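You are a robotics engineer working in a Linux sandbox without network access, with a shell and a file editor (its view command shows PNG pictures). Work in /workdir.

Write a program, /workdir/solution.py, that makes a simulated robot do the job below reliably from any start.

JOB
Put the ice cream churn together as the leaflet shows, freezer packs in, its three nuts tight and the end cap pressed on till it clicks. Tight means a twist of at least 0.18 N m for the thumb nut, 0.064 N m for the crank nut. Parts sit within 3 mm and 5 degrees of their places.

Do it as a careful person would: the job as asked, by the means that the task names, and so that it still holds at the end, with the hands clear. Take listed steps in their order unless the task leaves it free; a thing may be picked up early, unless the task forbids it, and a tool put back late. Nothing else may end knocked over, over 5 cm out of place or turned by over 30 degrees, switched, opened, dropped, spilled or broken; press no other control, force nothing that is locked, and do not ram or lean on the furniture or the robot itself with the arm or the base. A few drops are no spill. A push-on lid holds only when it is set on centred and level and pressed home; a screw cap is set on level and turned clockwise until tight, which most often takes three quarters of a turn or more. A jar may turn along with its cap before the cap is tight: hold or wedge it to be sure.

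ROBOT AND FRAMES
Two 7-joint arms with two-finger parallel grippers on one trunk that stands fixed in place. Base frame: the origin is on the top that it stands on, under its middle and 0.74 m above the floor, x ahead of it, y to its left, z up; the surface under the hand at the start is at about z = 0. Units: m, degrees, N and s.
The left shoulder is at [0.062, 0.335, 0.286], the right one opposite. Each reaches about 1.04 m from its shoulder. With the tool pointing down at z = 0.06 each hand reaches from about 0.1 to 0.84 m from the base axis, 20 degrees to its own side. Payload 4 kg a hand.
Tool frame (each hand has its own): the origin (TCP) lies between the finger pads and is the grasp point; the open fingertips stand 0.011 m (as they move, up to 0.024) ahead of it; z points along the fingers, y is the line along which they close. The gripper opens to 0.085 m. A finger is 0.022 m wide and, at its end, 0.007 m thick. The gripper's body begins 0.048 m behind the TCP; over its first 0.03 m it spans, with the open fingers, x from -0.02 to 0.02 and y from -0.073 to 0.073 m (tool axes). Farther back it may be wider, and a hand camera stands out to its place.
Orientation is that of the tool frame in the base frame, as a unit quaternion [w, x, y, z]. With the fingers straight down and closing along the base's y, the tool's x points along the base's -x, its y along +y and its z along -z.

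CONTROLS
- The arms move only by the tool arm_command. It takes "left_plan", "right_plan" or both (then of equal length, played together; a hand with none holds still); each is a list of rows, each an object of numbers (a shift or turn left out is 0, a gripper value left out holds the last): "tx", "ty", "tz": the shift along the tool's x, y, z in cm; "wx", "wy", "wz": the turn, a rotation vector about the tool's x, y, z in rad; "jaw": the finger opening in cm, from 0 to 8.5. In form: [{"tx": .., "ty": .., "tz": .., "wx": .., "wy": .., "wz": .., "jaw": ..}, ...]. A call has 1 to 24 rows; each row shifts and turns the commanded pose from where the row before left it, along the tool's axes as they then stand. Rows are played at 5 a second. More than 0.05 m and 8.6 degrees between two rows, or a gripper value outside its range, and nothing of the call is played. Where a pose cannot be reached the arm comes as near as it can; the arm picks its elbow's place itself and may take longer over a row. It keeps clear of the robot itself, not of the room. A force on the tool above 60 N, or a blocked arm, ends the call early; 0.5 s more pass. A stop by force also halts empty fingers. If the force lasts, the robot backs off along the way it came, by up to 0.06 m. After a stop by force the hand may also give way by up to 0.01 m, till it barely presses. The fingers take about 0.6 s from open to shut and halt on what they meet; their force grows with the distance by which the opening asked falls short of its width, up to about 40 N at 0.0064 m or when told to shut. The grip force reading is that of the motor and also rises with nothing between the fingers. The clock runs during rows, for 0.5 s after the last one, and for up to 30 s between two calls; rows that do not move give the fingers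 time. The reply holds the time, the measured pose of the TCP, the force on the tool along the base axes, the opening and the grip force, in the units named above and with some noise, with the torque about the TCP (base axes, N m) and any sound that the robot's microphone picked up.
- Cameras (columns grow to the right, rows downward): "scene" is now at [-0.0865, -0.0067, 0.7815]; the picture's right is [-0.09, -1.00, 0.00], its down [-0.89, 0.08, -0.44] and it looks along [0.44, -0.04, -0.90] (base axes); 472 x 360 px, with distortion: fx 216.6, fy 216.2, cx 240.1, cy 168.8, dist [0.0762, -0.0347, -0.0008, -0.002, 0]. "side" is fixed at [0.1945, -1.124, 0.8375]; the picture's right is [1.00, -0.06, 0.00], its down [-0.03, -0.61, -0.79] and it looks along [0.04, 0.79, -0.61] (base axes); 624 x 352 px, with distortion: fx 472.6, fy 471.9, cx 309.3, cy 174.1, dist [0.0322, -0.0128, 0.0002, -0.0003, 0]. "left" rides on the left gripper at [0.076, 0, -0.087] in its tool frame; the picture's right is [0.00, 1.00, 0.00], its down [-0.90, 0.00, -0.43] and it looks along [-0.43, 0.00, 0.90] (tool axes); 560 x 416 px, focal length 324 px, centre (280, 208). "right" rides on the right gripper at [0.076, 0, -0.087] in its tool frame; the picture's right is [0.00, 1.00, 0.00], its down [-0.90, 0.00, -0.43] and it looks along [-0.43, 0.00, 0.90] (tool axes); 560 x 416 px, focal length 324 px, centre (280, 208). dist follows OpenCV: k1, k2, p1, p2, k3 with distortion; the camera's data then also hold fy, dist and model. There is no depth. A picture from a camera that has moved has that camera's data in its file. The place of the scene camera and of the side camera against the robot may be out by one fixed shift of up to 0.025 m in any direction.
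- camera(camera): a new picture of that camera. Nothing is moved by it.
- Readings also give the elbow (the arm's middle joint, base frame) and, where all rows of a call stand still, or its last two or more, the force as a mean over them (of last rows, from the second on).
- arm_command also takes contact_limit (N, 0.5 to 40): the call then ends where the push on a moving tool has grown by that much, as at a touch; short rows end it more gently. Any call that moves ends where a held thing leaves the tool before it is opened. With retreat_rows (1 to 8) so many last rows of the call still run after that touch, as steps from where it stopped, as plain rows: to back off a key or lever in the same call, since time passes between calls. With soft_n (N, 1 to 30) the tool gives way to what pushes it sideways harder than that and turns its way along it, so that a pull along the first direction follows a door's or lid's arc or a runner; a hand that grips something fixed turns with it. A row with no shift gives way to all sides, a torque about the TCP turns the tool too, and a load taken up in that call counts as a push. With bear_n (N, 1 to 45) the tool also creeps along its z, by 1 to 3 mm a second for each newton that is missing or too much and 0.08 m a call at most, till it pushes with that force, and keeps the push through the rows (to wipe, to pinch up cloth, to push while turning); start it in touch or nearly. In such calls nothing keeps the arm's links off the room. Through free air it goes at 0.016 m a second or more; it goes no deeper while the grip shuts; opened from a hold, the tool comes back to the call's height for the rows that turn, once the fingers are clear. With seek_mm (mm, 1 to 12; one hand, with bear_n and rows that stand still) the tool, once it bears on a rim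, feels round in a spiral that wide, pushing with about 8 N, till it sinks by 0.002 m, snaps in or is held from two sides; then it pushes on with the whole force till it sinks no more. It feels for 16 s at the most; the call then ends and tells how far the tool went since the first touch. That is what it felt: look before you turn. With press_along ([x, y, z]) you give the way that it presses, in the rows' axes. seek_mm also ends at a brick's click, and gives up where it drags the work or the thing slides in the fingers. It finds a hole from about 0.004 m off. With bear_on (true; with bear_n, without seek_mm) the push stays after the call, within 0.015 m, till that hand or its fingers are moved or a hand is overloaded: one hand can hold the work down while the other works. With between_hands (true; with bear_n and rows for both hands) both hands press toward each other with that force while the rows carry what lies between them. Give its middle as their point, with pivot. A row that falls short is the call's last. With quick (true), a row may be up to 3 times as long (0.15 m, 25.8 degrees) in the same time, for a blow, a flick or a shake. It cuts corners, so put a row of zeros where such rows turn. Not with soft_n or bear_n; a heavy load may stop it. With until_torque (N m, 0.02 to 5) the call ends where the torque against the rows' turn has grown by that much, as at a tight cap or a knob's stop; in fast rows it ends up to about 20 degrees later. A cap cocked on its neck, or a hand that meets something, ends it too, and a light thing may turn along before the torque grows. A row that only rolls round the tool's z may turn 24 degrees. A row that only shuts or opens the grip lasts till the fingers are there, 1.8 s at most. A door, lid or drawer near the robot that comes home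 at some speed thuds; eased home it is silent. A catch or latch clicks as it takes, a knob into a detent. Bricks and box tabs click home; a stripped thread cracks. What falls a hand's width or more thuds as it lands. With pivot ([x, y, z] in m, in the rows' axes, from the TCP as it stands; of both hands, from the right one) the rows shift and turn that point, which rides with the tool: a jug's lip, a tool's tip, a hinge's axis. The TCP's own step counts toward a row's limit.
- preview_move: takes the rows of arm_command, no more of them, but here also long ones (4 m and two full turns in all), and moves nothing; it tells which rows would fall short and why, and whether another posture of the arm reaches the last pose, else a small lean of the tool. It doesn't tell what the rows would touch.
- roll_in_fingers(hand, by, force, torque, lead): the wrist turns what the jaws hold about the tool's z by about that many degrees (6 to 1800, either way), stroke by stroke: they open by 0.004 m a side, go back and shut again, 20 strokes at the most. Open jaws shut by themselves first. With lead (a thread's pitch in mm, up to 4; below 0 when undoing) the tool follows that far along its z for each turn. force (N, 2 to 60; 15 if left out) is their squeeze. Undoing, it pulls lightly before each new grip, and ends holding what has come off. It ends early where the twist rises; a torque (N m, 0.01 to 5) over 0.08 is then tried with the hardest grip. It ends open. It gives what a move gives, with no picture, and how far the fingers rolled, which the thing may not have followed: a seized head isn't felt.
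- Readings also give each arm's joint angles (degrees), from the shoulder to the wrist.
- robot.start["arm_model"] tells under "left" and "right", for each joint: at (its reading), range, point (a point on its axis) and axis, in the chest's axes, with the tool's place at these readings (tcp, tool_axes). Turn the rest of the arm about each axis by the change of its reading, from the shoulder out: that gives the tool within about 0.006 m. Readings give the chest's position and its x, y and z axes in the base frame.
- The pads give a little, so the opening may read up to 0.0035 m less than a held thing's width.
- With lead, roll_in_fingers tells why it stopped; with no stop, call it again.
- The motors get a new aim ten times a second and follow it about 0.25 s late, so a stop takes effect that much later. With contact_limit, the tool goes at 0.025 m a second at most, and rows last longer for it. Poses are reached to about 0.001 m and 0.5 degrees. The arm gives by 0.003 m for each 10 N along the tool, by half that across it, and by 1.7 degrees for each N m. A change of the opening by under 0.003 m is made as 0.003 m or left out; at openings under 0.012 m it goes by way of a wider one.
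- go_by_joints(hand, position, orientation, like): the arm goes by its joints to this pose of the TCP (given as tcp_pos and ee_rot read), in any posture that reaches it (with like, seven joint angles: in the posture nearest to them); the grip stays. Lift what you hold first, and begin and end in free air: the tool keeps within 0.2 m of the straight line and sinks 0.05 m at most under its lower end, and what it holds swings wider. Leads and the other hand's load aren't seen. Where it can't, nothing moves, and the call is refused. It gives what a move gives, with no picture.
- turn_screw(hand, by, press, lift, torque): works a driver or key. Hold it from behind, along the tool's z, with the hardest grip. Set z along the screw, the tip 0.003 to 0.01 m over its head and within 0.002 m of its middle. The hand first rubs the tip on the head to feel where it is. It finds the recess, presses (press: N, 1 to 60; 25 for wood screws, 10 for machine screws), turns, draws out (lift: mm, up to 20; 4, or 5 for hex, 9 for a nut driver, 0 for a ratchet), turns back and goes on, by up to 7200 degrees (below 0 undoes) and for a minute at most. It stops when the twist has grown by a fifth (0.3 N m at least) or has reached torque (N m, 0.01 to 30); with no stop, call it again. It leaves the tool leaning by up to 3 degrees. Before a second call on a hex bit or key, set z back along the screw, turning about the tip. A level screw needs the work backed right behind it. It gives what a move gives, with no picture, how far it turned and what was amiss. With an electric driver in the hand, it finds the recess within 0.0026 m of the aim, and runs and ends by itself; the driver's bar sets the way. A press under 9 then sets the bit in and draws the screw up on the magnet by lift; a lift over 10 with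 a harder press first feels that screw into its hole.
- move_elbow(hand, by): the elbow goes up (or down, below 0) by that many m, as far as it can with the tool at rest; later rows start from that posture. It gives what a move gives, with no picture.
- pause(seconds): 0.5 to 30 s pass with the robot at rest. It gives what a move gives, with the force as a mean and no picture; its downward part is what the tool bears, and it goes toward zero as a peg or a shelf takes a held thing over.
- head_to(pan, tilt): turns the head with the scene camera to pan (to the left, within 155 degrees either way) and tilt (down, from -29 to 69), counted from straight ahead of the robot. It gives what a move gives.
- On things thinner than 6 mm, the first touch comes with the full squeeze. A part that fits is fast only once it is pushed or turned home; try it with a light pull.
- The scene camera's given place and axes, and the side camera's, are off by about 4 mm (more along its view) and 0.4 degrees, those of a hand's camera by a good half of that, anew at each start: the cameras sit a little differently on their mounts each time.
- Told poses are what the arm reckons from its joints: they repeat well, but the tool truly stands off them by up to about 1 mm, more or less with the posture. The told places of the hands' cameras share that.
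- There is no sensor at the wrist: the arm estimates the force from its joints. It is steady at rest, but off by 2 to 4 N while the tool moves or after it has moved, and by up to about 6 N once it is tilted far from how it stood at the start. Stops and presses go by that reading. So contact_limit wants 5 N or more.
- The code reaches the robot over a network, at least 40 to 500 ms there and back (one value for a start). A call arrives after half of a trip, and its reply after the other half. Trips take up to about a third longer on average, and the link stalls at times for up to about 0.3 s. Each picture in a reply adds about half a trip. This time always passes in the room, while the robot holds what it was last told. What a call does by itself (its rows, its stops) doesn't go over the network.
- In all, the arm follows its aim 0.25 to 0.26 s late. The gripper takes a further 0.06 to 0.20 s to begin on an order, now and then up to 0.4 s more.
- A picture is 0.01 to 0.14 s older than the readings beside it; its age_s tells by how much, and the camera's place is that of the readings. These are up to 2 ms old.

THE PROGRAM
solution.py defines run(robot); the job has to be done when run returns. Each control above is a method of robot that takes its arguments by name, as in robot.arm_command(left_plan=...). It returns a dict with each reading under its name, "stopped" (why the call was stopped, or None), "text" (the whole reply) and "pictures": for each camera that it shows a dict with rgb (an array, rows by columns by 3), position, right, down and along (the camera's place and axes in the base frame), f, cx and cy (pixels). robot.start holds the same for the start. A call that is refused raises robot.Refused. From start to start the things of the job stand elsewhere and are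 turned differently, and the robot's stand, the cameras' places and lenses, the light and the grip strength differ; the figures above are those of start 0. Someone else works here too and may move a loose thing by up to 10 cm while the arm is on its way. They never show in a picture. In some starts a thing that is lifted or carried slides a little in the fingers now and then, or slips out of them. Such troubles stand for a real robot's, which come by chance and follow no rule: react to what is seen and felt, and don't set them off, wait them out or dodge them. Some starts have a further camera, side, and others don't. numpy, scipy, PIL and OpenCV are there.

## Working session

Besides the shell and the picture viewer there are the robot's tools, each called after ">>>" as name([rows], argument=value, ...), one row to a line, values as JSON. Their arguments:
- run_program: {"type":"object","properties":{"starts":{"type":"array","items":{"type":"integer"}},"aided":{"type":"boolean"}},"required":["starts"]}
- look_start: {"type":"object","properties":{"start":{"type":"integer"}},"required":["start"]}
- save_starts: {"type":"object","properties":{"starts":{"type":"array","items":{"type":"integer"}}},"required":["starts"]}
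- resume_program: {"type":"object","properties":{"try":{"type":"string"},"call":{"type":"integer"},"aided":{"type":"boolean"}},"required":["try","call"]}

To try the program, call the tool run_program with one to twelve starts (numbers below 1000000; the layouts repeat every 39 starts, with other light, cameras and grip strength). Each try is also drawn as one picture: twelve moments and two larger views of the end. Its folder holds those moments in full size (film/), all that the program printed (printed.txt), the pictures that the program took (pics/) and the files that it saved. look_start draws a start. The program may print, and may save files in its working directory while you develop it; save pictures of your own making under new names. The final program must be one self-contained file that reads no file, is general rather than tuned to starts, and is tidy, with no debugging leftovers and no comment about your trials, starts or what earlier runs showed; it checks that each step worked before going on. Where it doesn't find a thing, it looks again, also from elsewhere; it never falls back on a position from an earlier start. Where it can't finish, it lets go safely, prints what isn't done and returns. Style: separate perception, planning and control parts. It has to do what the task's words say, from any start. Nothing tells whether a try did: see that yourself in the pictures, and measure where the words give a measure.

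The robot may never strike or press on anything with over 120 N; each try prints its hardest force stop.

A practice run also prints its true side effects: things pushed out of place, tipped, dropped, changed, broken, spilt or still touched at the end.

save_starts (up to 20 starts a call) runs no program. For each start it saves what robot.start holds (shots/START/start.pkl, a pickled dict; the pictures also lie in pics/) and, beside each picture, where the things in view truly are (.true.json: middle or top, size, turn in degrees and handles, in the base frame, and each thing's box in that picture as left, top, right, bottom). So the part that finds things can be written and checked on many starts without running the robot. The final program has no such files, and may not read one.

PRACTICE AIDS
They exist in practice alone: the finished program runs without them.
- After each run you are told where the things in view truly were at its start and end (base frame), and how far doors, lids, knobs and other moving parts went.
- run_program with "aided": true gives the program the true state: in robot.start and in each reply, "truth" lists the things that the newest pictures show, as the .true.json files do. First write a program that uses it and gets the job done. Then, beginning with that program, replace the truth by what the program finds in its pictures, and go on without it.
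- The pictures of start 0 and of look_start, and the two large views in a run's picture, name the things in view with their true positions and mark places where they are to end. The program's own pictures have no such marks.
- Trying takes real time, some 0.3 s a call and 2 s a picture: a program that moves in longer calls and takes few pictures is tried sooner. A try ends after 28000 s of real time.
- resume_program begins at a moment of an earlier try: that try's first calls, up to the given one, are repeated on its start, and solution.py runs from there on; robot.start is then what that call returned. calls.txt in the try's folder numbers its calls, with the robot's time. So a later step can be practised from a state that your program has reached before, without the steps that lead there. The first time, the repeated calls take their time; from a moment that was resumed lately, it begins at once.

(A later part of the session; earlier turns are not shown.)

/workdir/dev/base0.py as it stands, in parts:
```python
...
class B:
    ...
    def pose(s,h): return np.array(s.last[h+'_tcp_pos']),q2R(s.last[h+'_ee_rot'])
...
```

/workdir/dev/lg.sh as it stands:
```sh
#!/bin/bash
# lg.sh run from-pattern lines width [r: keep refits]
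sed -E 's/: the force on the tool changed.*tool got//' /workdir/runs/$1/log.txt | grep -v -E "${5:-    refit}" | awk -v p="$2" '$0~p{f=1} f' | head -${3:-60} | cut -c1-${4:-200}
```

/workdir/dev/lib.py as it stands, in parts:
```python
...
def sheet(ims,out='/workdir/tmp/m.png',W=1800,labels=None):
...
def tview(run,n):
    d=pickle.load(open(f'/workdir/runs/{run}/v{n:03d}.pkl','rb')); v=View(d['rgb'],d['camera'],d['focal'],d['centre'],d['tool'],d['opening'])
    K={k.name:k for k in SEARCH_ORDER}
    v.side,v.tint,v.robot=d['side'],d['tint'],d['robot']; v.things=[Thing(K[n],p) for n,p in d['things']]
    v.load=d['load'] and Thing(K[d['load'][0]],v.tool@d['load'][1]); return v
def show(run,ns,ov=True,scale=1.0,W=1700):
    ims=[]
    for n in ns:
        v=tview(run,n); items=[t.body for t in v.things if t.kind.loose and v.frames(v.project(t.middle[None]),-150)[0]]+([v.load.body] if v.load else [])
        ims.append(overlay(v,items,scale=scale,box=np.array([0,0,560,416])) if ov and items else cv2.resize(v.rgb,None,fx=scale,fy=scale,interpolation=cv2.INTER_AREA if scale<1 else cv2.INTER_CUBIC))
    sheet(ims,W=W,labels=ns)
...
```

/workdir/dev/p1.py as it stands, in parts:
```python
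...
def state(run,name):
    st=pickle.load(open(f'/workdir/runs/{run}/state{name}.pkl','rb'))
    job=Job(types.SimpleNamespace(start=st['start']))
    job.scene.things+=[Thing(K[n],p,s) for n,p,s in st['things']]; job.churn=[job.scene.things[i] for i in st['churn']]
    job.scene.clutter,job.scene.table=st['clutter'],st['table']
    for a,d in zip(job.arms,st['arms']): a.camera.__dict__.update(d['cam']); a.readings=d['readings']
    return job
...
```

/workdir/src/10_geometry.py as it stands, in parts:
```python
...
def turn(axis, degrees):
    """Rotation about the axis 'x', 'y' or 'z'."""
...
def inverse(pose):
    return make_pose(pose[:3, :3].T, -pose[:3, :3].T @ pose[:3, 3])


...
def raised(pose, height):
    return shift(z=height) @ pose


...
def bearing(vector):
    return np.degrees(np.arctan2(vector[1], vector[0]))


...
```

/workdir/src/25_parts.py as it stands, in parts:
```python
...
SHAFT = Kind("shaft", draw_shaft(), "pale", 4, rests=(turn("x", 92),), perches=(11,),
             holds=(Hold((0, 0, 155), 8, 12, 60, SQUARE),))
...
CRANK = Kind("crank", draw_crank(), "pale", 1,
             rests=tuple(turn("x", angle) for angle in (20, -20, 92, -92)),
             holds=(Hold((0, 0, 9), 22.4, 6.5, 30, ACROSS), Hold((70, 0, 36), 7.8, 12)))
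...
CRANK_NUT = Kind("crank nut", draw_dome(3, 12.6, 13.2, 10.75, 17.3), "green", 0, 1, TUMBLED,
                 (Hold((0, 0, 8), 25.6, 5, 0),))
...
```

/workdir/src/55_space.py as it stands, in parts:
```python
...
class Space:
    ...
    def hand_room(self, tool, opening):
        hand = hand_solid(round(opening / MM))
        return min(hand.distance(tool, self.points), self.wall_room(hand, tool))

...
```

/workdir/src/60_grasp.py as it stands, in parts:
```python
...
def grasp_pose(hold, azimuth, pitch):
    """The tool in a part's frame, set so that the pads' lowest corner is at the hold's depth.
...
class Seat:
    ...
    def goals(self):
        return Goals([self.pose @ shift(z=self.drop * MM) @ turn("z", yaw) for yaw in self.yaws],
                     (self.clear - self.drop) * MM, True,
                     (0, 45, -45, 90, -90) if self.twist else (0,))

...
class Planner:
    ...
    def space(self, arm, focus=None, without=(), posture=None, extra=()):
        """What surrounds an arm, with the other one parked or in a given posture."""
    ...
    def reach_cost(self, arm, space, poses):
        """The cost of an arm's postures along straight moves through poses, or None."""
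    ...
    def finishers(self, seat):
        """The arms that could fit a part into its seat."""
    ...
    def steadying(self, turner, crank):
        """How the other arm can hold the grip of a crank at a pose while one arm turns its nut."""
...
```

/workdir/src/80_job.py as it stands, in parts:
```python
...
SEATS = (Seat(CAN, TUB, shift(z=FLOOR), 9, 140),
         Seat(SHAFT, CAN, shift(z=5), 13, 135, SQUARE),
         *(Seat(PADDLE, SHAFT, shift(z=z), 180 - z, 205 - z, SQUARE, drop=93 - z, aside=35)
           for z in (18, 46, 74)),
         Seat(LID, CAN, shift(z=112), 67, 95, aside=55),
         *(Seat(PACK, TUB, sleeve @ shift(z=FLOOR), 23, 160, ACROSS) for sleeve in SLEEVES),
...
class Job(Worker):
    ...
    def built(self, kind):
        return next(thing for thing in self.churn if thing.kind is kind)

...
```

View /workdir/tmp/m.png

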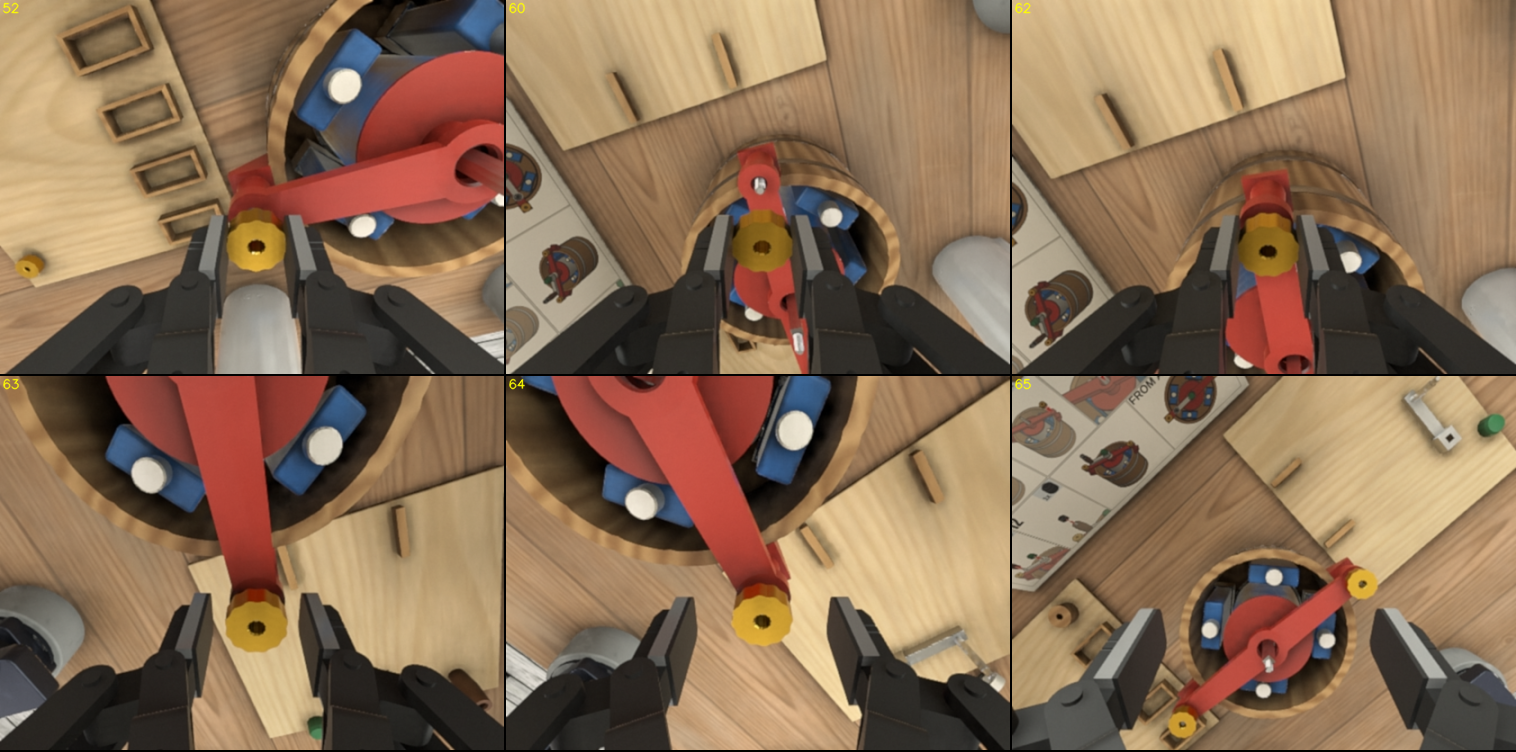

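```bash
cd /workdir; echo "### 48"; dev/lg.sh 018_start48 "step 13" 24 250 '    refit|  close|  plan'; echo "### 46"; dev/lg.sh 018_start46 "step 16" 48 190 '    refit|  close'; echo "### 63"; dev/lg.sh 018_start63 "step 17" 50 220 '    refit|  close'
```

```text
### 48
== step 13 thumb nut call 332 t 827 real 1375 rss 211
  update v60 thumb nut True [0.0 0.4 0.0][0.0 -0.0 0.0] tilt 0.000137 score 0.84
  grip 342 w 25.2 [-0.6 0.4 0.6][-0.3 -0.1 -0.2]
  inhand v61 [-1.1 -0.1 0.9][0.0 -0.1 -0.0] sup 0.722 132
  update v62 thumb nut True [1.5 0.6 0.0][0.0 0.0 0.0] tilt 4.7e-05 score 0.891
  grip 358 w 25.2 [0.1 0.5 0.7][-0.0 -0.2 -0.0]
  inhand v63 [-1.0 0.1 0.3][-0.0 -0.4 0.0] sup 0.746 132
  # 366 arm_ l {'contact_limit': 7} F [1.1 -0.3 -2.8]  stopped in row 5 (left hand)
  lower True short 4.8 [0.0 -0.2 4.8][0.1 0.0 0.0]
  inhand v64 [-1.0 0.1 -1.7][-0.1 0.1 -0.0] sup 0.757 135
  # 368 roll l {'by': 540, 'force': 15, 'torque': 0.22, 'lead': 1.0} F [0.0 0.4 -0.1]  heard: thud|fingers rolled: 210.0|strokes: 2|stopped: the grip shut on nothing
  roll (210 False) True [0.2 -1.0 2.3][0.2 -0.4 -29.9] z 192 t 919
  TROUBLE 368 v64 the thumb nut has fallen off
  found v68 thumb nut [509.0 -69.7 12.7] tilt 89.9 0.788
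== step 13 thumb nut call 378 t 932 real 1484 rss 211
  update v69 thumb nut True [0.4 1.6 -0.4][0.1 0.3 0.1] tilt 90 score 0.778
  update v70 thumb nut True [-0.6 -1.0 0.5][4.9 10.0 0.4] tilt 89.8 score 0.792
  TROUBLE 390 v70 the left hand missed its grip
== step 13 thumb nut call 390 t 957 real 1509 rss 211
  update v71 thumb nut True [1.3 18.2 -0.0][-9.2 -7.4 -54.5] tilt 89.5 score 0.801
  update v72 thumb nut True [0.1 0.2 -0.3][-0.1 0.1 0.4] tilt 89.6 score 0.795
  update v73 thumb nut True [-0.0 -0.5 0.4][-0.0 0.3 -0.4] tilt 90 score 0.804
  grip 408 w 25.2 [0.3 0.4 -0.4][0.0 -0.3 0.4]
  inhand v74 [-0.9 -0.1 0.1][0.0 -0.3 -0.0] sup 0.764 117
### 46
== step 16 crank grip call 404 t 1142 real 1860 rss 214
  plan left [340.7 -346.9 12.0] pitch -60 hold 0 cost 7.06 final 0.4s
  update v80 crank grip True [1.2 -1.5 -0.1][-1.7 0.1 -0.1] tilt 90.6 score 0.818
  update v81 crank grip True [-0.4 0.1 -0.4][0.5 0.1 -0.8] tilt 90.1 score 0.82
  plan left [341.8 -348.4 11.0] pitch -60 hold 0 cost 7.36 final 0.3s
  grip 415 w 24.1 [0.0 0.3 0.5][-0.3 -0.1 -0.5]
  inhand v82 [0.1 -0.0 -0.9][0.4 -3.2 0.0] sup 0.795 135
  # 424 arm_ l {} F [-0.2 0.7 0.7]  heard: thud
  inhand v87 [-0.2 -1.6 1.6][0.7 7.4 -0.0] sup 0.554 133
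  inhand v92 [5.5 -1.6 8.5][-0.4 -0.1 -0.0] sup 0.45 127
  TROUBLE 457 v96 the crank grip does not go into its place
  inhand v97 [0.1 0.0 0.3][-0.0 0.0 -0.0] sup 0.236 126
== step 16 crank grip call 465 t 1236 real 1945 rss 232
  plan left [130.0 -140.0 11.6] pitch -52 hold 0 cost 10.3 final 0.5s
  update v98 crank grip False [0.0 0.0 0.0][0.0 0.0 0.0] tilt 90.2 score 0.82
  update v99 crank grip False [0.0 0.0 0.0][0.0 0.0 0.0] tilt 90.2 score 0.82
  TROUBLE 472 v99 the crank grip is not where it was
  TROUBLE 548 v131 the crank grip is nowhere to be seen
== step 16 crank grip call 548 t 1356 real 2047 rss 282
  TROUBLE 612 v159 the crank grip is nowhere to be seen
== step 16 crank grip call 612 t 1450 real 2124 rss 282
  TROUBLE 676 v187 the crank grip is nowhere to be seen
== step 16 crank grip call 676 t 1545 real 2202 rss 285
  TROUBLE 740 v215 the crank grip is nowhere to be seen
== step 16 crank grip call 740 t 1640 real 2280 rss 286
  TROUBLE 804 v243 the crank grip is nowhere to be seen
== step 16 crank grip call 804 t 1734 real 2354 rss 288
  TROUBLE 868 v271 the crank grip is nowhere to be seen
== end 870 t 1836 real 2440 rss 289
### 63
== step 17 crank nut call 408 t 1243 real 1980 rss 214
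  TROUBLE 408 v77 the place of the crank nut is out of reach
== step 17 crank nut call 408 t 1243 real 1981 rss 214
  TROUBLE 408 v77 the place of the crank nut is out of reach
== step 17 crank nut call 408 t 1243 real 1981 rss 214
  TROUBLE 408 v77 the place of the crank nut is out of reach
== step 17 crank nut call 408 t 1243 real 1981 rss 214
  TROUBLE 408 v77 the place of the crank nut is out of reach
== step 17 crank nut call 408 t 1243 real 1981 rss 214
  TROUBLE 408 v77 the place of the crank nut is out of reach
== step 17 crank nut call 408 t 1243 real 1981 rss 214
  TROUBLE 408 v77 the place of the crank nut is out of reach
== step 17 crank nut call 408 t 1243 real 1982 rss 214
  TROUBLE 408 v77 the place of the crank nut is out of reach
== step 17 crank nut call 408 t 1243 real 1982 rss 214
  TROUBLE 408 v77 the place of the crank nut is out of reach
== end 410 t 1251 real 1987 rss 214
```

```bash
cd /workdir; grep -E 'v6[1-4]' runs/018_start48/log.txt | grep refit | cut -c1-120; sed -n '340,368p' runs/018_start48/calls.txt | cut -c1-150 | head -30;  grep -E 'refit v(7[89]|8.|92)' runs/018_start46/log.txt | cut -c1-120; sed -n '413,428p' runs/018_start46/calls.txt | cut -c1-170; dev/lg.sh 018_start63 "step 15" 40 150 'refit.*(can|bridge|tub)|  close' | head -32; cd dev; python - <<'E'
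from lib import *
ims=[cv2.resize(tview(r,n).rgb,None,fx=.9,fy=.9,interpolation=cv2.INTER_AREA) for r,n in (('018_start48',61),('018_start48',63),('018_start48',64),('018_start46',82),('018_start46',83),('018_start46',87))]
sheet(ims,W=1600,labels=[61,63,64,82,83,87])
E
```

```text
    refit v63 tub [0.1 -0.4 -0.0][-0.0 -0.0 -0.2] sup 0.673 208
    refit v63 can [-0.1 -0.7 0.0][-0.0 0.0 -0.0] sup 0.85 16
    refit v63 shaft [0.0 0.0 0.0][0.0 0.0 0.0] sup 0 0
    refit v63 bridge [-0.4 -0.5 0.0][0.0 -0.0 0.3] sup 0.777 210
340 858.5 s go_by_joints
341 858.5 s camera
342 860.5 s arm_command
343 862.3 s arm_command
344 863.7 s arm_command
345 865.1 s arm_command
346 867.4 s arm_command
347 871.1 s go_by_joints
348 874.5 s go_by_joints
349 878.3 s go_by_joints
350 878.3 s camera
351 879.9 s arm_command
352 882.9 s arm_command
353 884.5 s arm_command
354 885.6 s arm_command
355 887.1 s arm_command
356 890.1 s go_by_joints
357 890.1 s camera
358 891.1 s arm_command
359 892.8 s arm_command
360 894.0 s arm_command
361 895.0 s arm_command
362 896.5 s arm_command
363 896.5 s camera
364 919.1 s roll_in_fingers
365 922.9 s arm_command
366 924.7 s go_by_joints
367 926.3 s arm_command
368 926.3 s camera
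    refit v78 tub [-0.2 0.6 -0.0][-0.0 -0.0 -0.6] sup 0.75 243
    refit v78 can [0.0 0.0 0.0][0.0 0.0 0.0] sup 0 3
    refit v78 shaft [0.0 0.0 0.0][0.0 0.0 0.0] sup 0 0
    refit v78 bridge [0.2 -0.4 0.0][-0.0 0.0 0.5] sup 0.811 184
    refit v79 tub [-0.2 -0.2 -0.0][-0.0 -0.0 0.8] sup 0.732 263
    refit v79 can [-0.0 0.0 -0.0][-0.0 -0.0 -0.0] sup 0.927 18
    refit v79 shaft [0.3 -1.2 -0.0][0.0 -0.0 -4.3] sup 0.752 67
    refit v79 bridge [-0.1 0.3 0.0][-0.0 0.0 -0.6] sup 0.746 243
    refit v79 crank [0.1 -0.4 0.4][0.6 0.3 -0.9] sup 0.793 299
    refit v82 tub [0.0 0.0 0.0][0.0 0.0 0.0] sup 0 2
    refit v82 can [0.0 0.0 0.0][0.0 0.0 0.0] sup 0 0
    refit v82 shaft [0.0 0.0 0.0][0.0 0.0 0.0] sup 0 0
    refit v82 bridge [0.0 0.0 0.0][0.0 0.0 0.0] sup 0 4
    refit v82 crank [0.4 0.6 0.4][0.6 0.6 -1.5] sup 0.672 122
    refit v87 tub [0.0 0.0 0.0][0.0 0.0 0.0] sup 0 2
    refit v87 can [0.0 0.0 0.0][0.0 0.0 0.0] sup 0 0
    refit v87 shaft [0.0 0.0 0.0][0.0 0.0 0.0] sup 0 0
    refit v87 bridge [0.2 0.1 -0.0][0.0 -0.0 -0.1] sup 0.916 18
    refit v87 crank [-1.8 0.7 0.1][0.4 0.2 2.9] sup 0.709 117
    refit v92 tub [0.0 0.0 0.0][0.0 0.0 0.0] sup 0 0
    refit v92 can [0.0 0.0 0.0][0.0 0.0 0.0] sup 0 0
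    refit v92 shaft [0.0 0.0 0.0][0.0 0.0 0.0] sup 0 0
    refit v92 bridge [0.0 0.0 0.0][0.0 0.0 0.0] sup 0 0
    refit v92 crank [-0.4 0.4 -0.1][0.5 -0.4 1.1] sup 0.703 122
413 1157.8 s arm_command
414 1159.4 s arm_command
415 1160.4 s arm_command
416 1163.8 s arm_command
417 1166.8 s go_by_joints
418 1169.7 s go_by_joints
419 1171.1 s arm_command
420 1171.2 s camera
421 1172.8 s arm_command
422 1177.5 s go_by_joints
423 1178.7 s arm_command
424 1180.0 s arm_command
425 1180.1 s camera
426 1181.9 s go_by_joints
427 1182.0 s camera
428 1184.0 s go_by_joints
== step 15 crank call 369 t 1166 real 1880 rss 210
  plan left [264.1 -134.1 40.0] pitch 0 hold 0 cost 0.56 final 0.2s
  update v71 crank True [-0.8 1.9 0.0][-0.0 0.0 -0.0] tilt 0.000586 score 0.787
  update v72 crank True [0.1 -0.0 -0.0][0.0 -0.0 -0.0] tilt 0.000333 score 0.727
  plan left [263.5 -132.2 40.0] pitch 0 hold 0 cost 0.504 final 0.2s
  grip 380 w 22 [0.3 -0.3 -0.2][0.1 0.1 0.1]
  inhand v73 [0.3 0.0 -1.5][-0.0 1.1 -0.1] sup 0.818 235
    refit v73 shaft [0.3 0.3 0.0][-0.0 0.0 -0.6] sup 0.808 77
  # 388 arm_ l {'contact_limit': 7} F [1.3 -0.9 -0.4]  stopped in row 6 (left hand)
  lower True short 1.39 [0.1 -0.6 1.4][-0.0 0.0 -0.2]
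    refit v74 shaft [-0.0 -1.6 -0.0][0.0 0.0 0.5] sup 0.683 64
    refit v74 crank [-1.5 0.5 0.3][-0.7 0.2 -0.1] sup 0.722 291
  measure v74 crank [-0.3 0.4 2.8][-2.7 -1.3 -0.6] sup 0.729 292
== step 16 crank grip call 391 t 1207 real 1928 rss 210
  plan left [409.2 -142.8 30.5] pitch 0 hold 0 cost 0.511 final 1.8s
  update v75 crank grip True [-0.7 0.7 -0.0][-0.0 -0.0 -0.0] tilt 0.000304 score 0.666
  plan left [408.5 -142.0 30.5] pitch 0 hold 0 cost 0.528 final 1.9s
  grip 397 w 23.2 [1.1 -0.7 0.9][-0.2 0.3 0.3]
  inhand v76 [0.5 0.0 -0.7][-0.1 -0.2 -0.0] sup 0.752 221
    refit v76 shaft [-0.5 0.6 0.0][-0.0 -0.0 1.0] sup 0.801 64
    refit v76 crank [0.8 -1.7 0.2][-0.4 -0.2 0.2] sup 0.839 317
  # 405 arm_ l {'contact_limit': 7} F [0.6 -0.6 1.3]  stopped in row 8 (left hand)
  lower True short -1.27 [0.4 1.2 -1.3][0.2 -0.2 0.0]
    refit v77 shaft [-0.7 1.2 -0.0][-0.0 -0.0 -0.7] sup 0.815 71
    refit v77 crank [-1.0 1.3 -0.4][0.6 0.2 -0.6] sup 0.803 298
  measure v77 crank grip [1.2 -2.2 0.0][-1.5 -1.4 -0.0] sup 0.786 133
== step 17 crank nut call 408 t 1243 real 1980 rss 214
  TROUBLE 408 v77 the place of the crank nut is out of reach
== step 17 crank nut call 408 t 1243 real 1981 rss 214
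  TROUBLE 408 v77 the place of the crank nut is out of reach
== step 17 crank nut call 408 t 1243 real 1981 rss 214
  TROUBLE 408 v77 the place of the crank nut is out of reach
```

View /workdir/tmp/m.png

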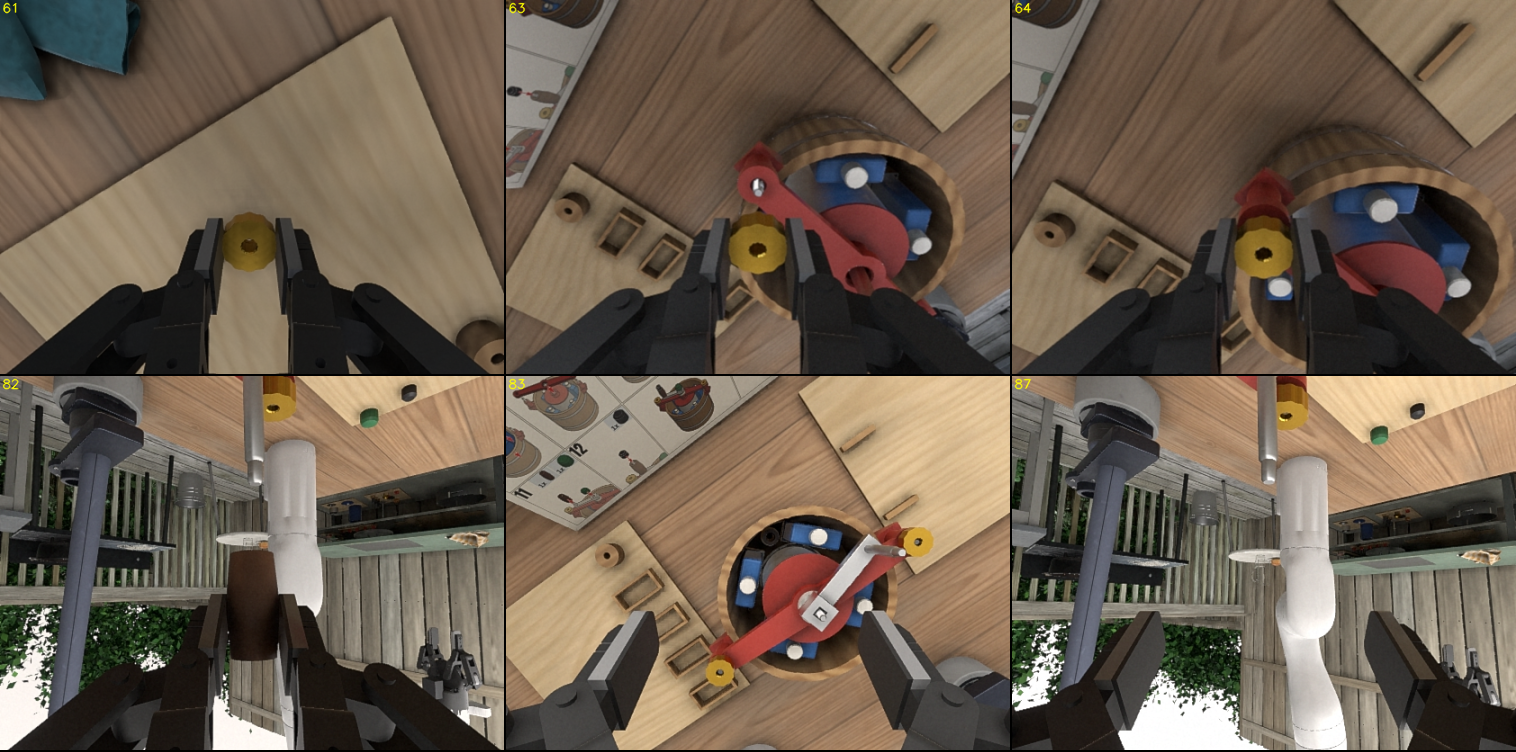

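```bash
cd /workdir/dev; export OMP_NUM_THREADS=1 OPENBLAS_NUM_THREADS=1; python - <<'E'
from p1 import *
job=state('018_start63','15'); seat=replace(SEATS[14],parent=job.built(SHAFT))
for yaw in range(0,360,15):
    p=seat.pose@turn('z',yaw); print(round(bearing(p[:3,0])),[h and round(h.cost,1) for h in (job.planner.steadying(a,p) for a in job.arms)],end=' | ')
job=state('018_start63','17'); p=job.built(CRANK).pose; print(bearing(p[:3,0]),[h and round(h.cost,1) for h in (job.planner.steadying(a,p) for a in job.arms)])
seat=replace(SEATS[16],parent=job.built(CRANK)); print(job.planner.finishers(seat))
hold=CRANK_NUT.holds[0]; g=inverse(grasp_pose(hold,0,0)); focus=seat.pose[:3,3]
for arm in job.arms:
    sp=job.planner.space(arm,focus)
    for goal in seat.goals.poses[::2]:
        tool=goal@inverse(g); c=job.planner.reach_cost(arm,sp,[tool,raised(tool,seat.goals.rise)])
        print(arm.side,round(bearing(tool[:3,0])),c and round(c,1),[round(sp.hand_room(tool@turn('z',r),.0326)*1000) for r in seat.goals.rolls])
print([(t.kind.name,t.pose[:3,3].round(4)) for t in job.churn[-3:]])
E
```

```text
-57 [np.float64(3.6), None] | -42 [np.float64(4.0), None] | -27 [np.float64(5.3), None] | -12 [None, None] | 3 [None, None] | 18 [None, None] | 33 [None, None] | 48 [None, np.float64(6.5)] | 63 [None, np.float64(5.3)] | 78 [None, np.float64(4.3)] | 93 [None, np.float64(3.8)] | 108 [None, np.float64(3.3)] | 123 [None, np.float64(4.6)] | 138 [None, None] | 153 [None, None] | 168 [None, None] | -177 [None, None] | -162 [None, None] | -147 [None, None] | -132 [None, np.float64(8.0)] | -117 [np.float64(6.7), np.float64(10.1)] | -102 [np.float64(5.3), None] | -87 [np.float64(4.3), None] | -72 [np.float64(3.6), None] | 122.0459771141476 [None, np.float64(4.2)]
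(<lib.Arm object at 0x7f1a71a91d10>,)
left -148 0.5 [5, 5, 5, 5, 5]
left -118 0.2 [5, 5, 5, 5, 5]
left -88 0.1 [5, 5, 5, 5, 5]
left -58 0.1 [5, 5, 5, 5, 5]
left -28 0.1 [5, 5, 5, 5, 5]
left 2 0.2 [5, 5, 5, 5, 5]
left 32 0.2 [5, 5, 5, 5, 5]
left 62 0.2 [5, 5, 5, 5, 5]
left 92 0.2 [5, 5, 5, 5, 5]
left 122 0.7 [5, 5, 5, 5, 5]
left 152 None [5, 5, 5, 5, 5]
left -178 2.1 [5, 5, 5, 5, 5]
right -148 None [5, 5, 5, 5, 5]
right -118 None [5, 5, 5, 5, 5]
right -88 None [5, 5, 5, 5, 5]
right -58 None [5, 5, 5, 5, 5]
right -28 None [5, 5, 5, 5, 5]
right 2 None [5, 5, 5, 5, 5]
right 32 None [5, 5, 5, 5, 5]
right 62 None [5, 5, 5, 5, 5]
right 92 None [5, 5, 5, 5, 5]
right 122 None [5, 5, 5, 5, 5]
right 152 None [5, 5, 5, 5, 5]
right -178 None [5, 5, 5, 5, 5]
[('bushing', array([0.3352, 0.2566, 0.1492])), ('crank', array([0.3347, 0.2578, 0.1671])), ('crank grip', array([0.2976, 0.3172, 0.1744]))]
```

```bash
cd /workdir; grep -h -E 'TROUBLE' runs/018_start{40,43,48,51,55,58,60,68}/log.txt | cut -c1-100; grep -H 'slipped' runs/01[3-8]*/log.txt | cut -c6-90; cd dev; python - <<'E'
from lib import *
show('018_start39',[17,18,19,20,21,22],ov=False,scale=1.0,W=1700)
E
```

```text
  TROUBLE 231 v42 the left arm refused a move: it found no way there; nothing moved
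  TROUBLE 415 v75 the crank does not go into its place
  TROUBLE 587 v99 the end cap does not click
  TROUBLE 218 v41 the right arm refused a move: it found no way there; nothing moved
  TROUBLE 220 v41 the right arm refused a move: it found no way there; nothing moved
  TROUBLE 222 v41 the right arm refused a move: it found no way there; nothing moved
  TROUBLE 225 v41 the right arm refused a move: it found no way there; nothing moved
  TROUBLE 225 v41 the right arm finds no way
  TROUBLE 368 v64 the thumb nut has fallen off
  TROUBLE 390 v70 the left hand missed its grip
  TROUBLE 427 v75 the left hand missed its grip
  TROUBLE 478 v86 the right hand missed its grip
  TROUBLE 563 v99 the crank grip does not go into its place
  TROUBLE 382 v75 the left hand missed its grip
  TROUBLE 387 v77 the crank grip is not where it was
  TROUBLE 281 v50 the thumb nut slipped out of the fingers
  TROUBLE 302 v55 the thumb nut slipped out of the fingers
  TROUBLE 239 v46 the bridge slipped out of the fingers
  TROUBLE 287 v55 the thumb nut slipped out of the fingers
  TROUBLE 607 v120 the end cap does not click
  TROUBLE 145 v29 the paddle does not go into its place
  TROUBLE 173 v34 the freezer pack slipped out of the fingers
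  TROUBLE 372 v73 the bushing slipped out of the fingers
013_start0/log.txt:  TROUBLE 251 v52 the end cap slipped out of the fingers
013_start0/log.txt:  TROUBLE 275 v59 the end cap slipped out of the fingers
013_start0/log.txt:  TROUBLE 299 v65 the end cap slipped out of the fingers
013_start0/log.txt:  TROUBLE 329 v72 the end cap slipped out of the fingers
013_start11/log.txt:  TROUBLE 264 v53 the end cap slipped out of the fingers
013_start19/log.txt:  TROUBLE 143 v34 the crank grip slipped out of the fingers
013_start2/log.txt:  TROUBLE 43 v14 the can slipped out of the fingers
013_start5/log.txt:  TROUBLE 256 v52 the end cap slipped out of the fingers
013_start6/log.txt:  TROUBLE 241 v51 the end cap slipped out of the fingers
014_start11/log.txt:  TROUBLE 256 v46 the freezer pack slipped out of the fingers
014_start13/log.txt:  TROUBLE 243 v45 the freezer pack slipped out of the fingers
014_start13/log.txt:  TROUBLE 285 v55 the freezer pack slipped out of the fingers
014_start17/log.txt:  TROUBLE 229 v44 the freezer pack slipped out of the fingers
014_start6/log.txt:  TROUBLE 133 v29 the lid slipped out of the fingers
014_start8/log.txt:  TROUBLE 140 v30 the lid slipped out of the fingers
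014_start8/log.txt:  TROUBLE 161 v34 the lid slipped out of the fingers
014_start8/log.txt:  TROUBLE 225 v44 the freezer pack slipped out of the fingers
017_start23/log.txt:  TROUBLE 293 v49 the thumb nut slipped out of the fingers
017_start23/log.txt:  TROUBLE 338 v61 the thumb nut slipped out of the fingers
017_start23/log.txt:  TROUBLE 391 v74 the thumb nut slipped out of the fingers
017_start26/log.txt:  TROUBLE 210 v40 the freezer pack slipped out of the fingers
017_start34/log.txt:  TROUBLE 363 v69 the crank slipped out of the fingers
018_start39/log.txt:  TROUBLE 56 v16 the shaft slipped out of the fingers
018_start55/log.txt:  TROUBLE 281 v50 the thumb nut slipped out of the fingers
018_start55/log.txt:  TROUBLE 302 v55 the thumb nut slipped out of the fingers
018_start58/log.txt:  TROUBLE 239 v46 the bridge slipped out of the fingers
018_start58/log.txt:  TROUBLE 287 v55 the thumb nut slipped out of the fingers
018_start68/log.txt:  TROUBLE 173 v34 the freezer pack slipped out of the fingers
018_start68/log.txt:  TROUBLE 372 v73 the bushing slipped out of the fingers
```

View /workdir/tmp/m.png

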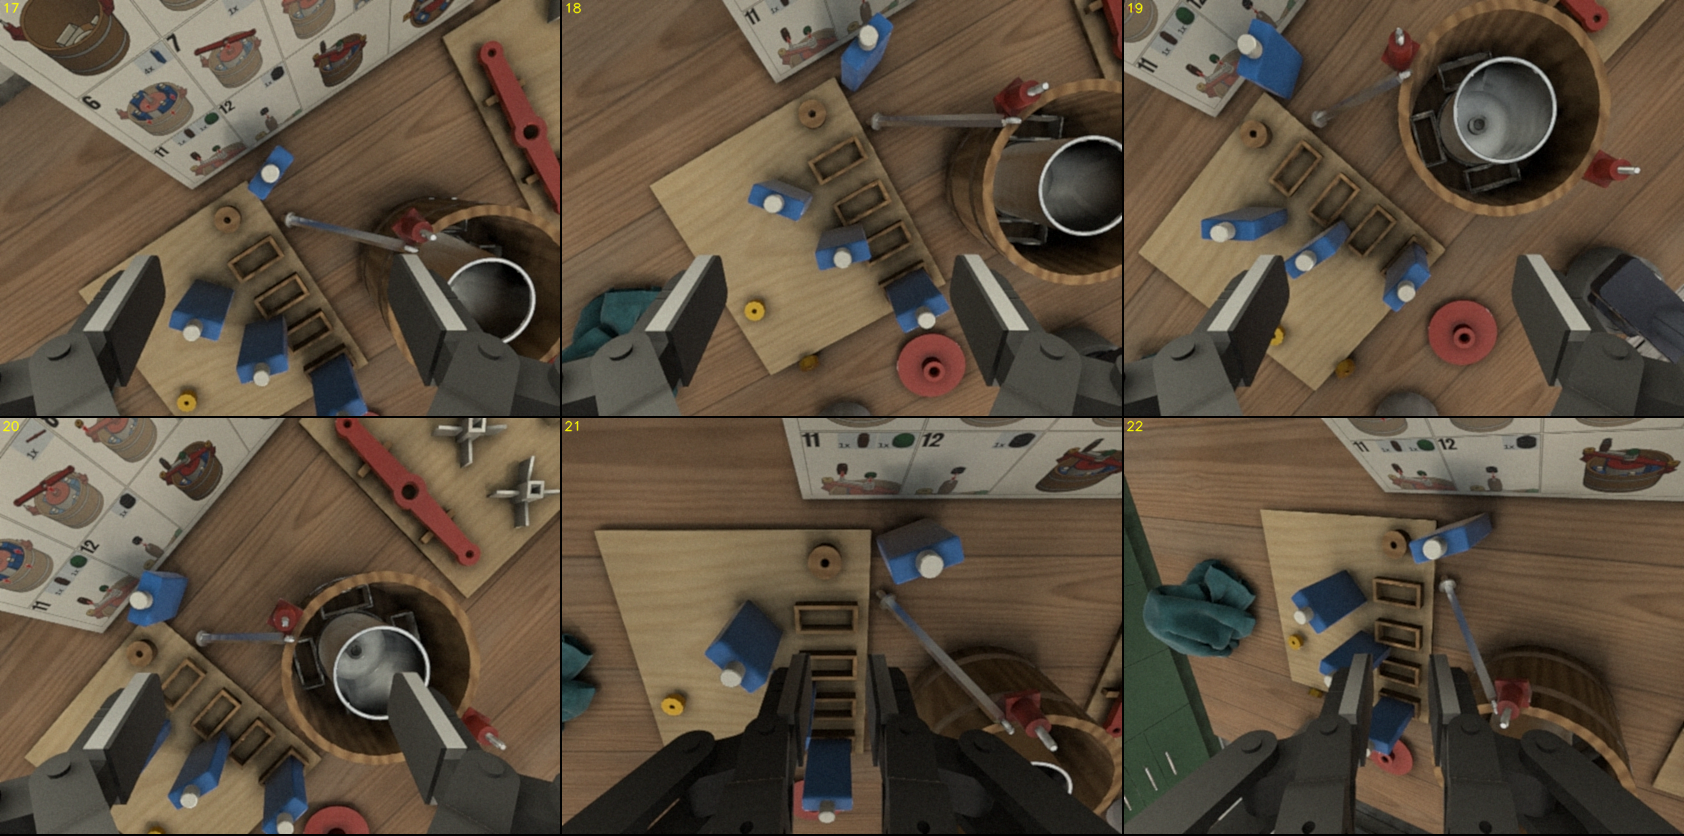

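```bash
cd /workdir; f() { awk -v a="$2" '/^== step/{p=($3==a)} p' runs/018_start$1/log.txt | sed -E 's/: the force on the tool changed.*tool got//; s/\{.contact_limit.: 7\}//; s/ \((left|right) hand\)//' | grep -v -E "${4:-refit|  close}" | head -$3 | cut -c1-150; }; echo "## 43"; f 43 15 32 'refit.*(can|bridge|tub)|  close'; echo "## 48"; f 48 16 32 'refit.*(can|bridge|tub|shaft)|  close';  echo "## 60"; for k in 3 4 5; do f 60 $k 40 'refit.*(can|bridge|tub)|  close|update'; done | grep -B28 -A14 'does not go'
```

```text
## 43
== step 15 crank call 373 t 1168 real 1820 rss 208
  plan right [377.9 -440.8 40.0] pitch 0 hold 0 cost 1.2 final 0.3s
  update v71 crank True [0.2 2.7 -0.0][-0.0 0.0 -0.2] tilt 0.000375 score 0.719
  update v72 crank True [-0.2 -2.1 2.9][-2.2 0.7 -0.0] tilt 2.27 score 0.721
  plan right [378.4 -439.0 41.5] pitch 0 hold 0 cost 0.682 final 0.2s
  grip 385 w 22 [0.8 -0.0 0.1][-0.4 -0.0 -0.4]
  inhand v73 [0.6 -0.2 -1.2][0.0 0.4 0.0] sup 0.628 241
    refit v73 shaft [0.3 0.2 0.0][-0.0 0.0 2.4] sup 0.576 74
  # 392 arm_ r  F [-1.2 0.1 -0.1]  stopped in row 6
  lower False short 19.6 [-0.9 0.2 19.6][-0.2 0.2 0.1]
  inhand v74 [0.2 -0.2 -0.3][-0.1 0.1 -0.0] sup 0.613 258
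    refit v74 shaft [-0.6 0.5 0.0][-0.0 0.0 0.2] sup 0.595 76
  # 400 arm_ r  F [-0.7 0.1 -0.7]  stopped in row 4
  lower False short 8.97 [-0.5 0.6 9.0][0.2 0.5 0.1]
  # 401 arm_ r {'bear_n': 9, 'seek_mm': 3} F [0.9 0.9 6.6]  the right tool went since the first touch: [-0.0015, 0.0017, -0.0043]
  press 9 False [-1.8 0.3 -4.7][0.1 0.1 0.1] [1.5 1.2 1.2]
  # 403 arm_ r  F [0.9 0.6 -0.4]  stopped in row 3
  lower False short 4.28 [-2.7 0.6 4.3][0.2 0.7 0.2]
  inhand v75 [0.4 -0.2 -0.6][-0.1 1.0 -0.1] sup 0.604 256
    refit v75 shaft [-1.3 -0.5 0.0][0.0 -0.0 -0.3] sup 0.575 72
  # 411 arm_ r  F [0.3 -0.1 -0.3]  stopped in row 4
  lower False short 7.89 [-0.6 0.9 7.9][0.6 0.5 0.4]
  # 412 arm_ r {'bear_n': 9, 'seek_mm': 6} F [2.0 -1.1 0.3]  the right tool went since the first touch: [-0.0037, 0.0017, -0.0026]|stopped in row 10: 
  press 9 False [-3.2 2.3 -1.7][-0.5 -1.2 -0.3] [3.1 -1.2 -1.5]
  # 414 arm_ r  F [0.7 -1.5 1.4]  stopped in row 4
  lower False short 5.27 [-3.1 2.4 5.3][0.1 -0.5 0.1]
  TROUBLE 415 v75 the crank does not go into its place
  inhand v76 [-1.0 -0.1 1.1][0.0 0.2 -0.0] sup 0.636 253
  # 419 arm_ r  F [0.3 -1.1 1.9]  stopped in row 5
== step 15 crank call 421 t 1287 real 2073 rss 210
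  plan right [330.0 -580.0 32.0] pitch 0 hold 0 cost 0.576 final 0.2s
  update v77 crank True [-1.4 -2.0 0.0][0.0 -0.0 -0.4] tilt 0.000138 score 0.749
## 48
== step 16 crank grip call 531 t 1424 real 2171 rss 222
  plan right [339.8 -463.3 30.5] pitch 0 hold 0 cost 0.652 final 1.1s
  update v96 crank grip True [-1.0 0.3 -0.0][-0.0 0.0 0.0] tilt 0.00017 score 0.738
  plan right [338.9 -463.0 30.5] pitch 0 hold 0 cost 0.572 final 1.0s
  grip 538 w 23.7 [0.1 0.1 0.6][-0.0 0.3 -0.0]
  inhand v97 [-0.1 0.0 -0.4][-0.1 -0.2 -0.0] sup 0.723 205
    refit v97 crank [1.0 -0.1 -0.2][0.1 -0.3 0.4] sup 0.773 215
  lower False short -3.58 [0.7 0.8 -3.6][-0.0 0.0 -0.0]
  inhand v98 [-0.2 0.2 -0.5][0.3 -3.1 0.0] sup 0.708 193
    refit v98 crank [-0.8 -0.5 0.2][-0.4 0.2 -0.6] sup 0.759 213
  lower False short -3.05 [0.6 0.8 -3.1][0.3 0.2 -0.0]
  inhand v99 [0.4 -0.0 -0.3][0.1 -2.4 0.0] sup 0.699 197
    refit v99 crank [0.1 0.3 -0.1][0.3 0.0 -0.1] sup 0.752 198
  lower False short -2.94 [0.7 1.3 -2.9][0.1 -0.2 0.0]
  TROUBLE 563 v99 the crank grip does not go into its place
  inhand v100 [0.3 0.0 -0.1][0.2 -3.4 0.0] sup 0.724 196
  # 568 arm_ r  F [1.6 0.4 0.1]  stopped in row 7
== step 16 crank grip call 570 t 1500 real 2327 rss 224
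  plan right [310.0 -520.0 22.5] pitch 0 hold 0 cost 0.655 final 0.7s
  update v101 crank grip True [0.4 0.4 0.0][-0.0 0.0 0.0] tilt 0.000326 score 0.824
  plan right [310.4 -519.6 22.5] pitch 0 hold 0 cost 0.635 final 0.7s
  grip 577 w 23.1 [0.0 -0.0 0.3][-0.1 -0.1 0.2]
  inhand v102 [0.1 -0.0 -0.8][0.0 -0.0 0.0] sup 0.702 203
    refit v102 crank [-0.7 0.4 -0.0][0.3 0.1 -1.3] sup 0.756 284
  # 585 arm_ r  F [2.3 0.4 2.7]  stopped in row 8
  lower True short -1.44 [0.8 0.1 -1.4][0.1 -0.0 -0.0]
    refit v103 crank [-0.2 0.5 0.4][0.0 0.8 -0.8] sup 0.763 247
  measure v103 crank grip [-0.2 0.0 1.3][-0.1 0.9 0.0] sup 0.789 133
## 60
    refit v23 shaft [-0.1 0.4 0.0][0.0 0.0 0.4] sup 0.744 93
  lower True short 0.48 [-0.5 -0.4 0.5][-0.1 0.1 -0.0]
    refit v24 shaft [0.1 -0.2 0.0][0.0 0.0 0.4] sup 0.779 157
  measure v24 paddle [-0.5 0.7 -0.6][0.6 0.1 -0.1] sup 0.694 216
== step 5 paddle call 104 t 210 real 378 rss 208
  plan left [180.5 -302.7 17.5] pitch -20 hold 0 cost 3.68 final 0.2s
  plan left [178.2 -304.9 19.0] pitch -20 hold 0 cost 2.59 final 0.2s
  grip 117 w 18 [0.2 0.1 0.1][-0.0 0.0 0.2]
  inhand v27 [-0.4 0.0 -1.7][0.1 4.7 0.0] sup 0.65 403
    refit v27 shaft [-0.7 -0.0 0.0][0.0 -0.0 -0.3] sup 0.712 125
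  # 124 arm_ l  F [0.2 1.1 -0.5]  stopped in row 9
  lower False short 64.2 [1.5 -0.3 64.2][0.1 -0.5 0.3]
  inhand v28 [-0.3 0.0 -0.1][0.1 1.9 -0.0] sup 0.678 403
    refit v28 shaft [-1.3 -0.2 0.0][0.0 -0.0 -0.2] sup 0.696 139
  # 131 arm_ l  F [0.7 0.3 0.1]  stopped in row 8
  lower False short 71.2 [0.6 -0.2 71.2][0.0 -0.5 0.1]
  # 132 arm_ l {'bear_n': 9, 'seek_mm': 3} F [-0.7 0.1 1.7]  the left tool went since the first touch: [-0.0001, 0.0024, -0.0055]|stopped in row 10: i
  press 9 False [1.2 2.0 -3.4][0.5 -0.2 0.0] [-1.3 0.5 0.5]
  # 134 arm_ l  F [-0.5 1.1 1.8]  stopped in row 3
  lower False short 63.5 [2.5 2.2 63.5][0.6 -1.0 0.1]
  inhand v29 [0.0 -0.0 -0.2][0.0 0.8 -0.0] sup 0.664 402
    refit v29 shaft [0.5 0.5 -0.0][0.0 0.0 1.7] sup 0.686 134
  # 141 arm_ l  F [0.3 0.5 1.9]  stopped in row 7
  lower False short 71 [0.5 0.4 71.0][0.3 -0.0 0.0]
  # 142 arm_ l {'bear_n': 9, 'seek_mm': 6} F [0.3 0.5 1.1]  the left tool went since the first touch: [-0.0009, 0.005, -0.0126]|stopped in row 10: it 
  press 9 False [0.0 4.7 -11.1][-0.3 -0.5 0.6] [0.3 0.8 0.4]
  # 144 arm_ l  F [0.5 0.4 0.2]  stopped in row 3
  lower False short 55.5 [0.7 4.5 55.5][-0.0 -0.5 0.6]
  TROUBLE 145 v29 the paddle does not go into its place
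  inhand v30 [0.9 0.1 0.6][-0.3 -1.1 -0.0] sup 0.709 405
  # 150 arm_ l  F [-1.8 0.4 2.2]  stopped in row 7
== step 5 paddle call 152 t 306 real 517 rss 208
  plan left [550.0 300.0 14.0] pitch 0 hold 0 cost 1.12 final 0.2s
  plan left [550.2 300.5 14.0] pitch 0 hold 0 cost 0.739 final 0.3s
  grip 158 w 18 [-0.2 0.3 0.3][-0.2 -0.3 -0.3]
  inhand v32 [-0.4 0.0 -0.2][-0.1 1.6 0.1] sup 0.712 382
    refit v32 shaft [2.0 3.5 -0.0][-0.0 0.0 -2.2] sup 0.594 98
  lower True short 0.215 [0.1 -0.3 0.2][0.1 -0.0 -0.0]
    refit v33 shaft [-2.5 -3.6 0.0][0.0 -0.0 0.9] sup 0.777 138
  measure v33 paddle [0.9 0.1 0.5][-0.3 -0.8 -4.0] sup 0.726 266
```

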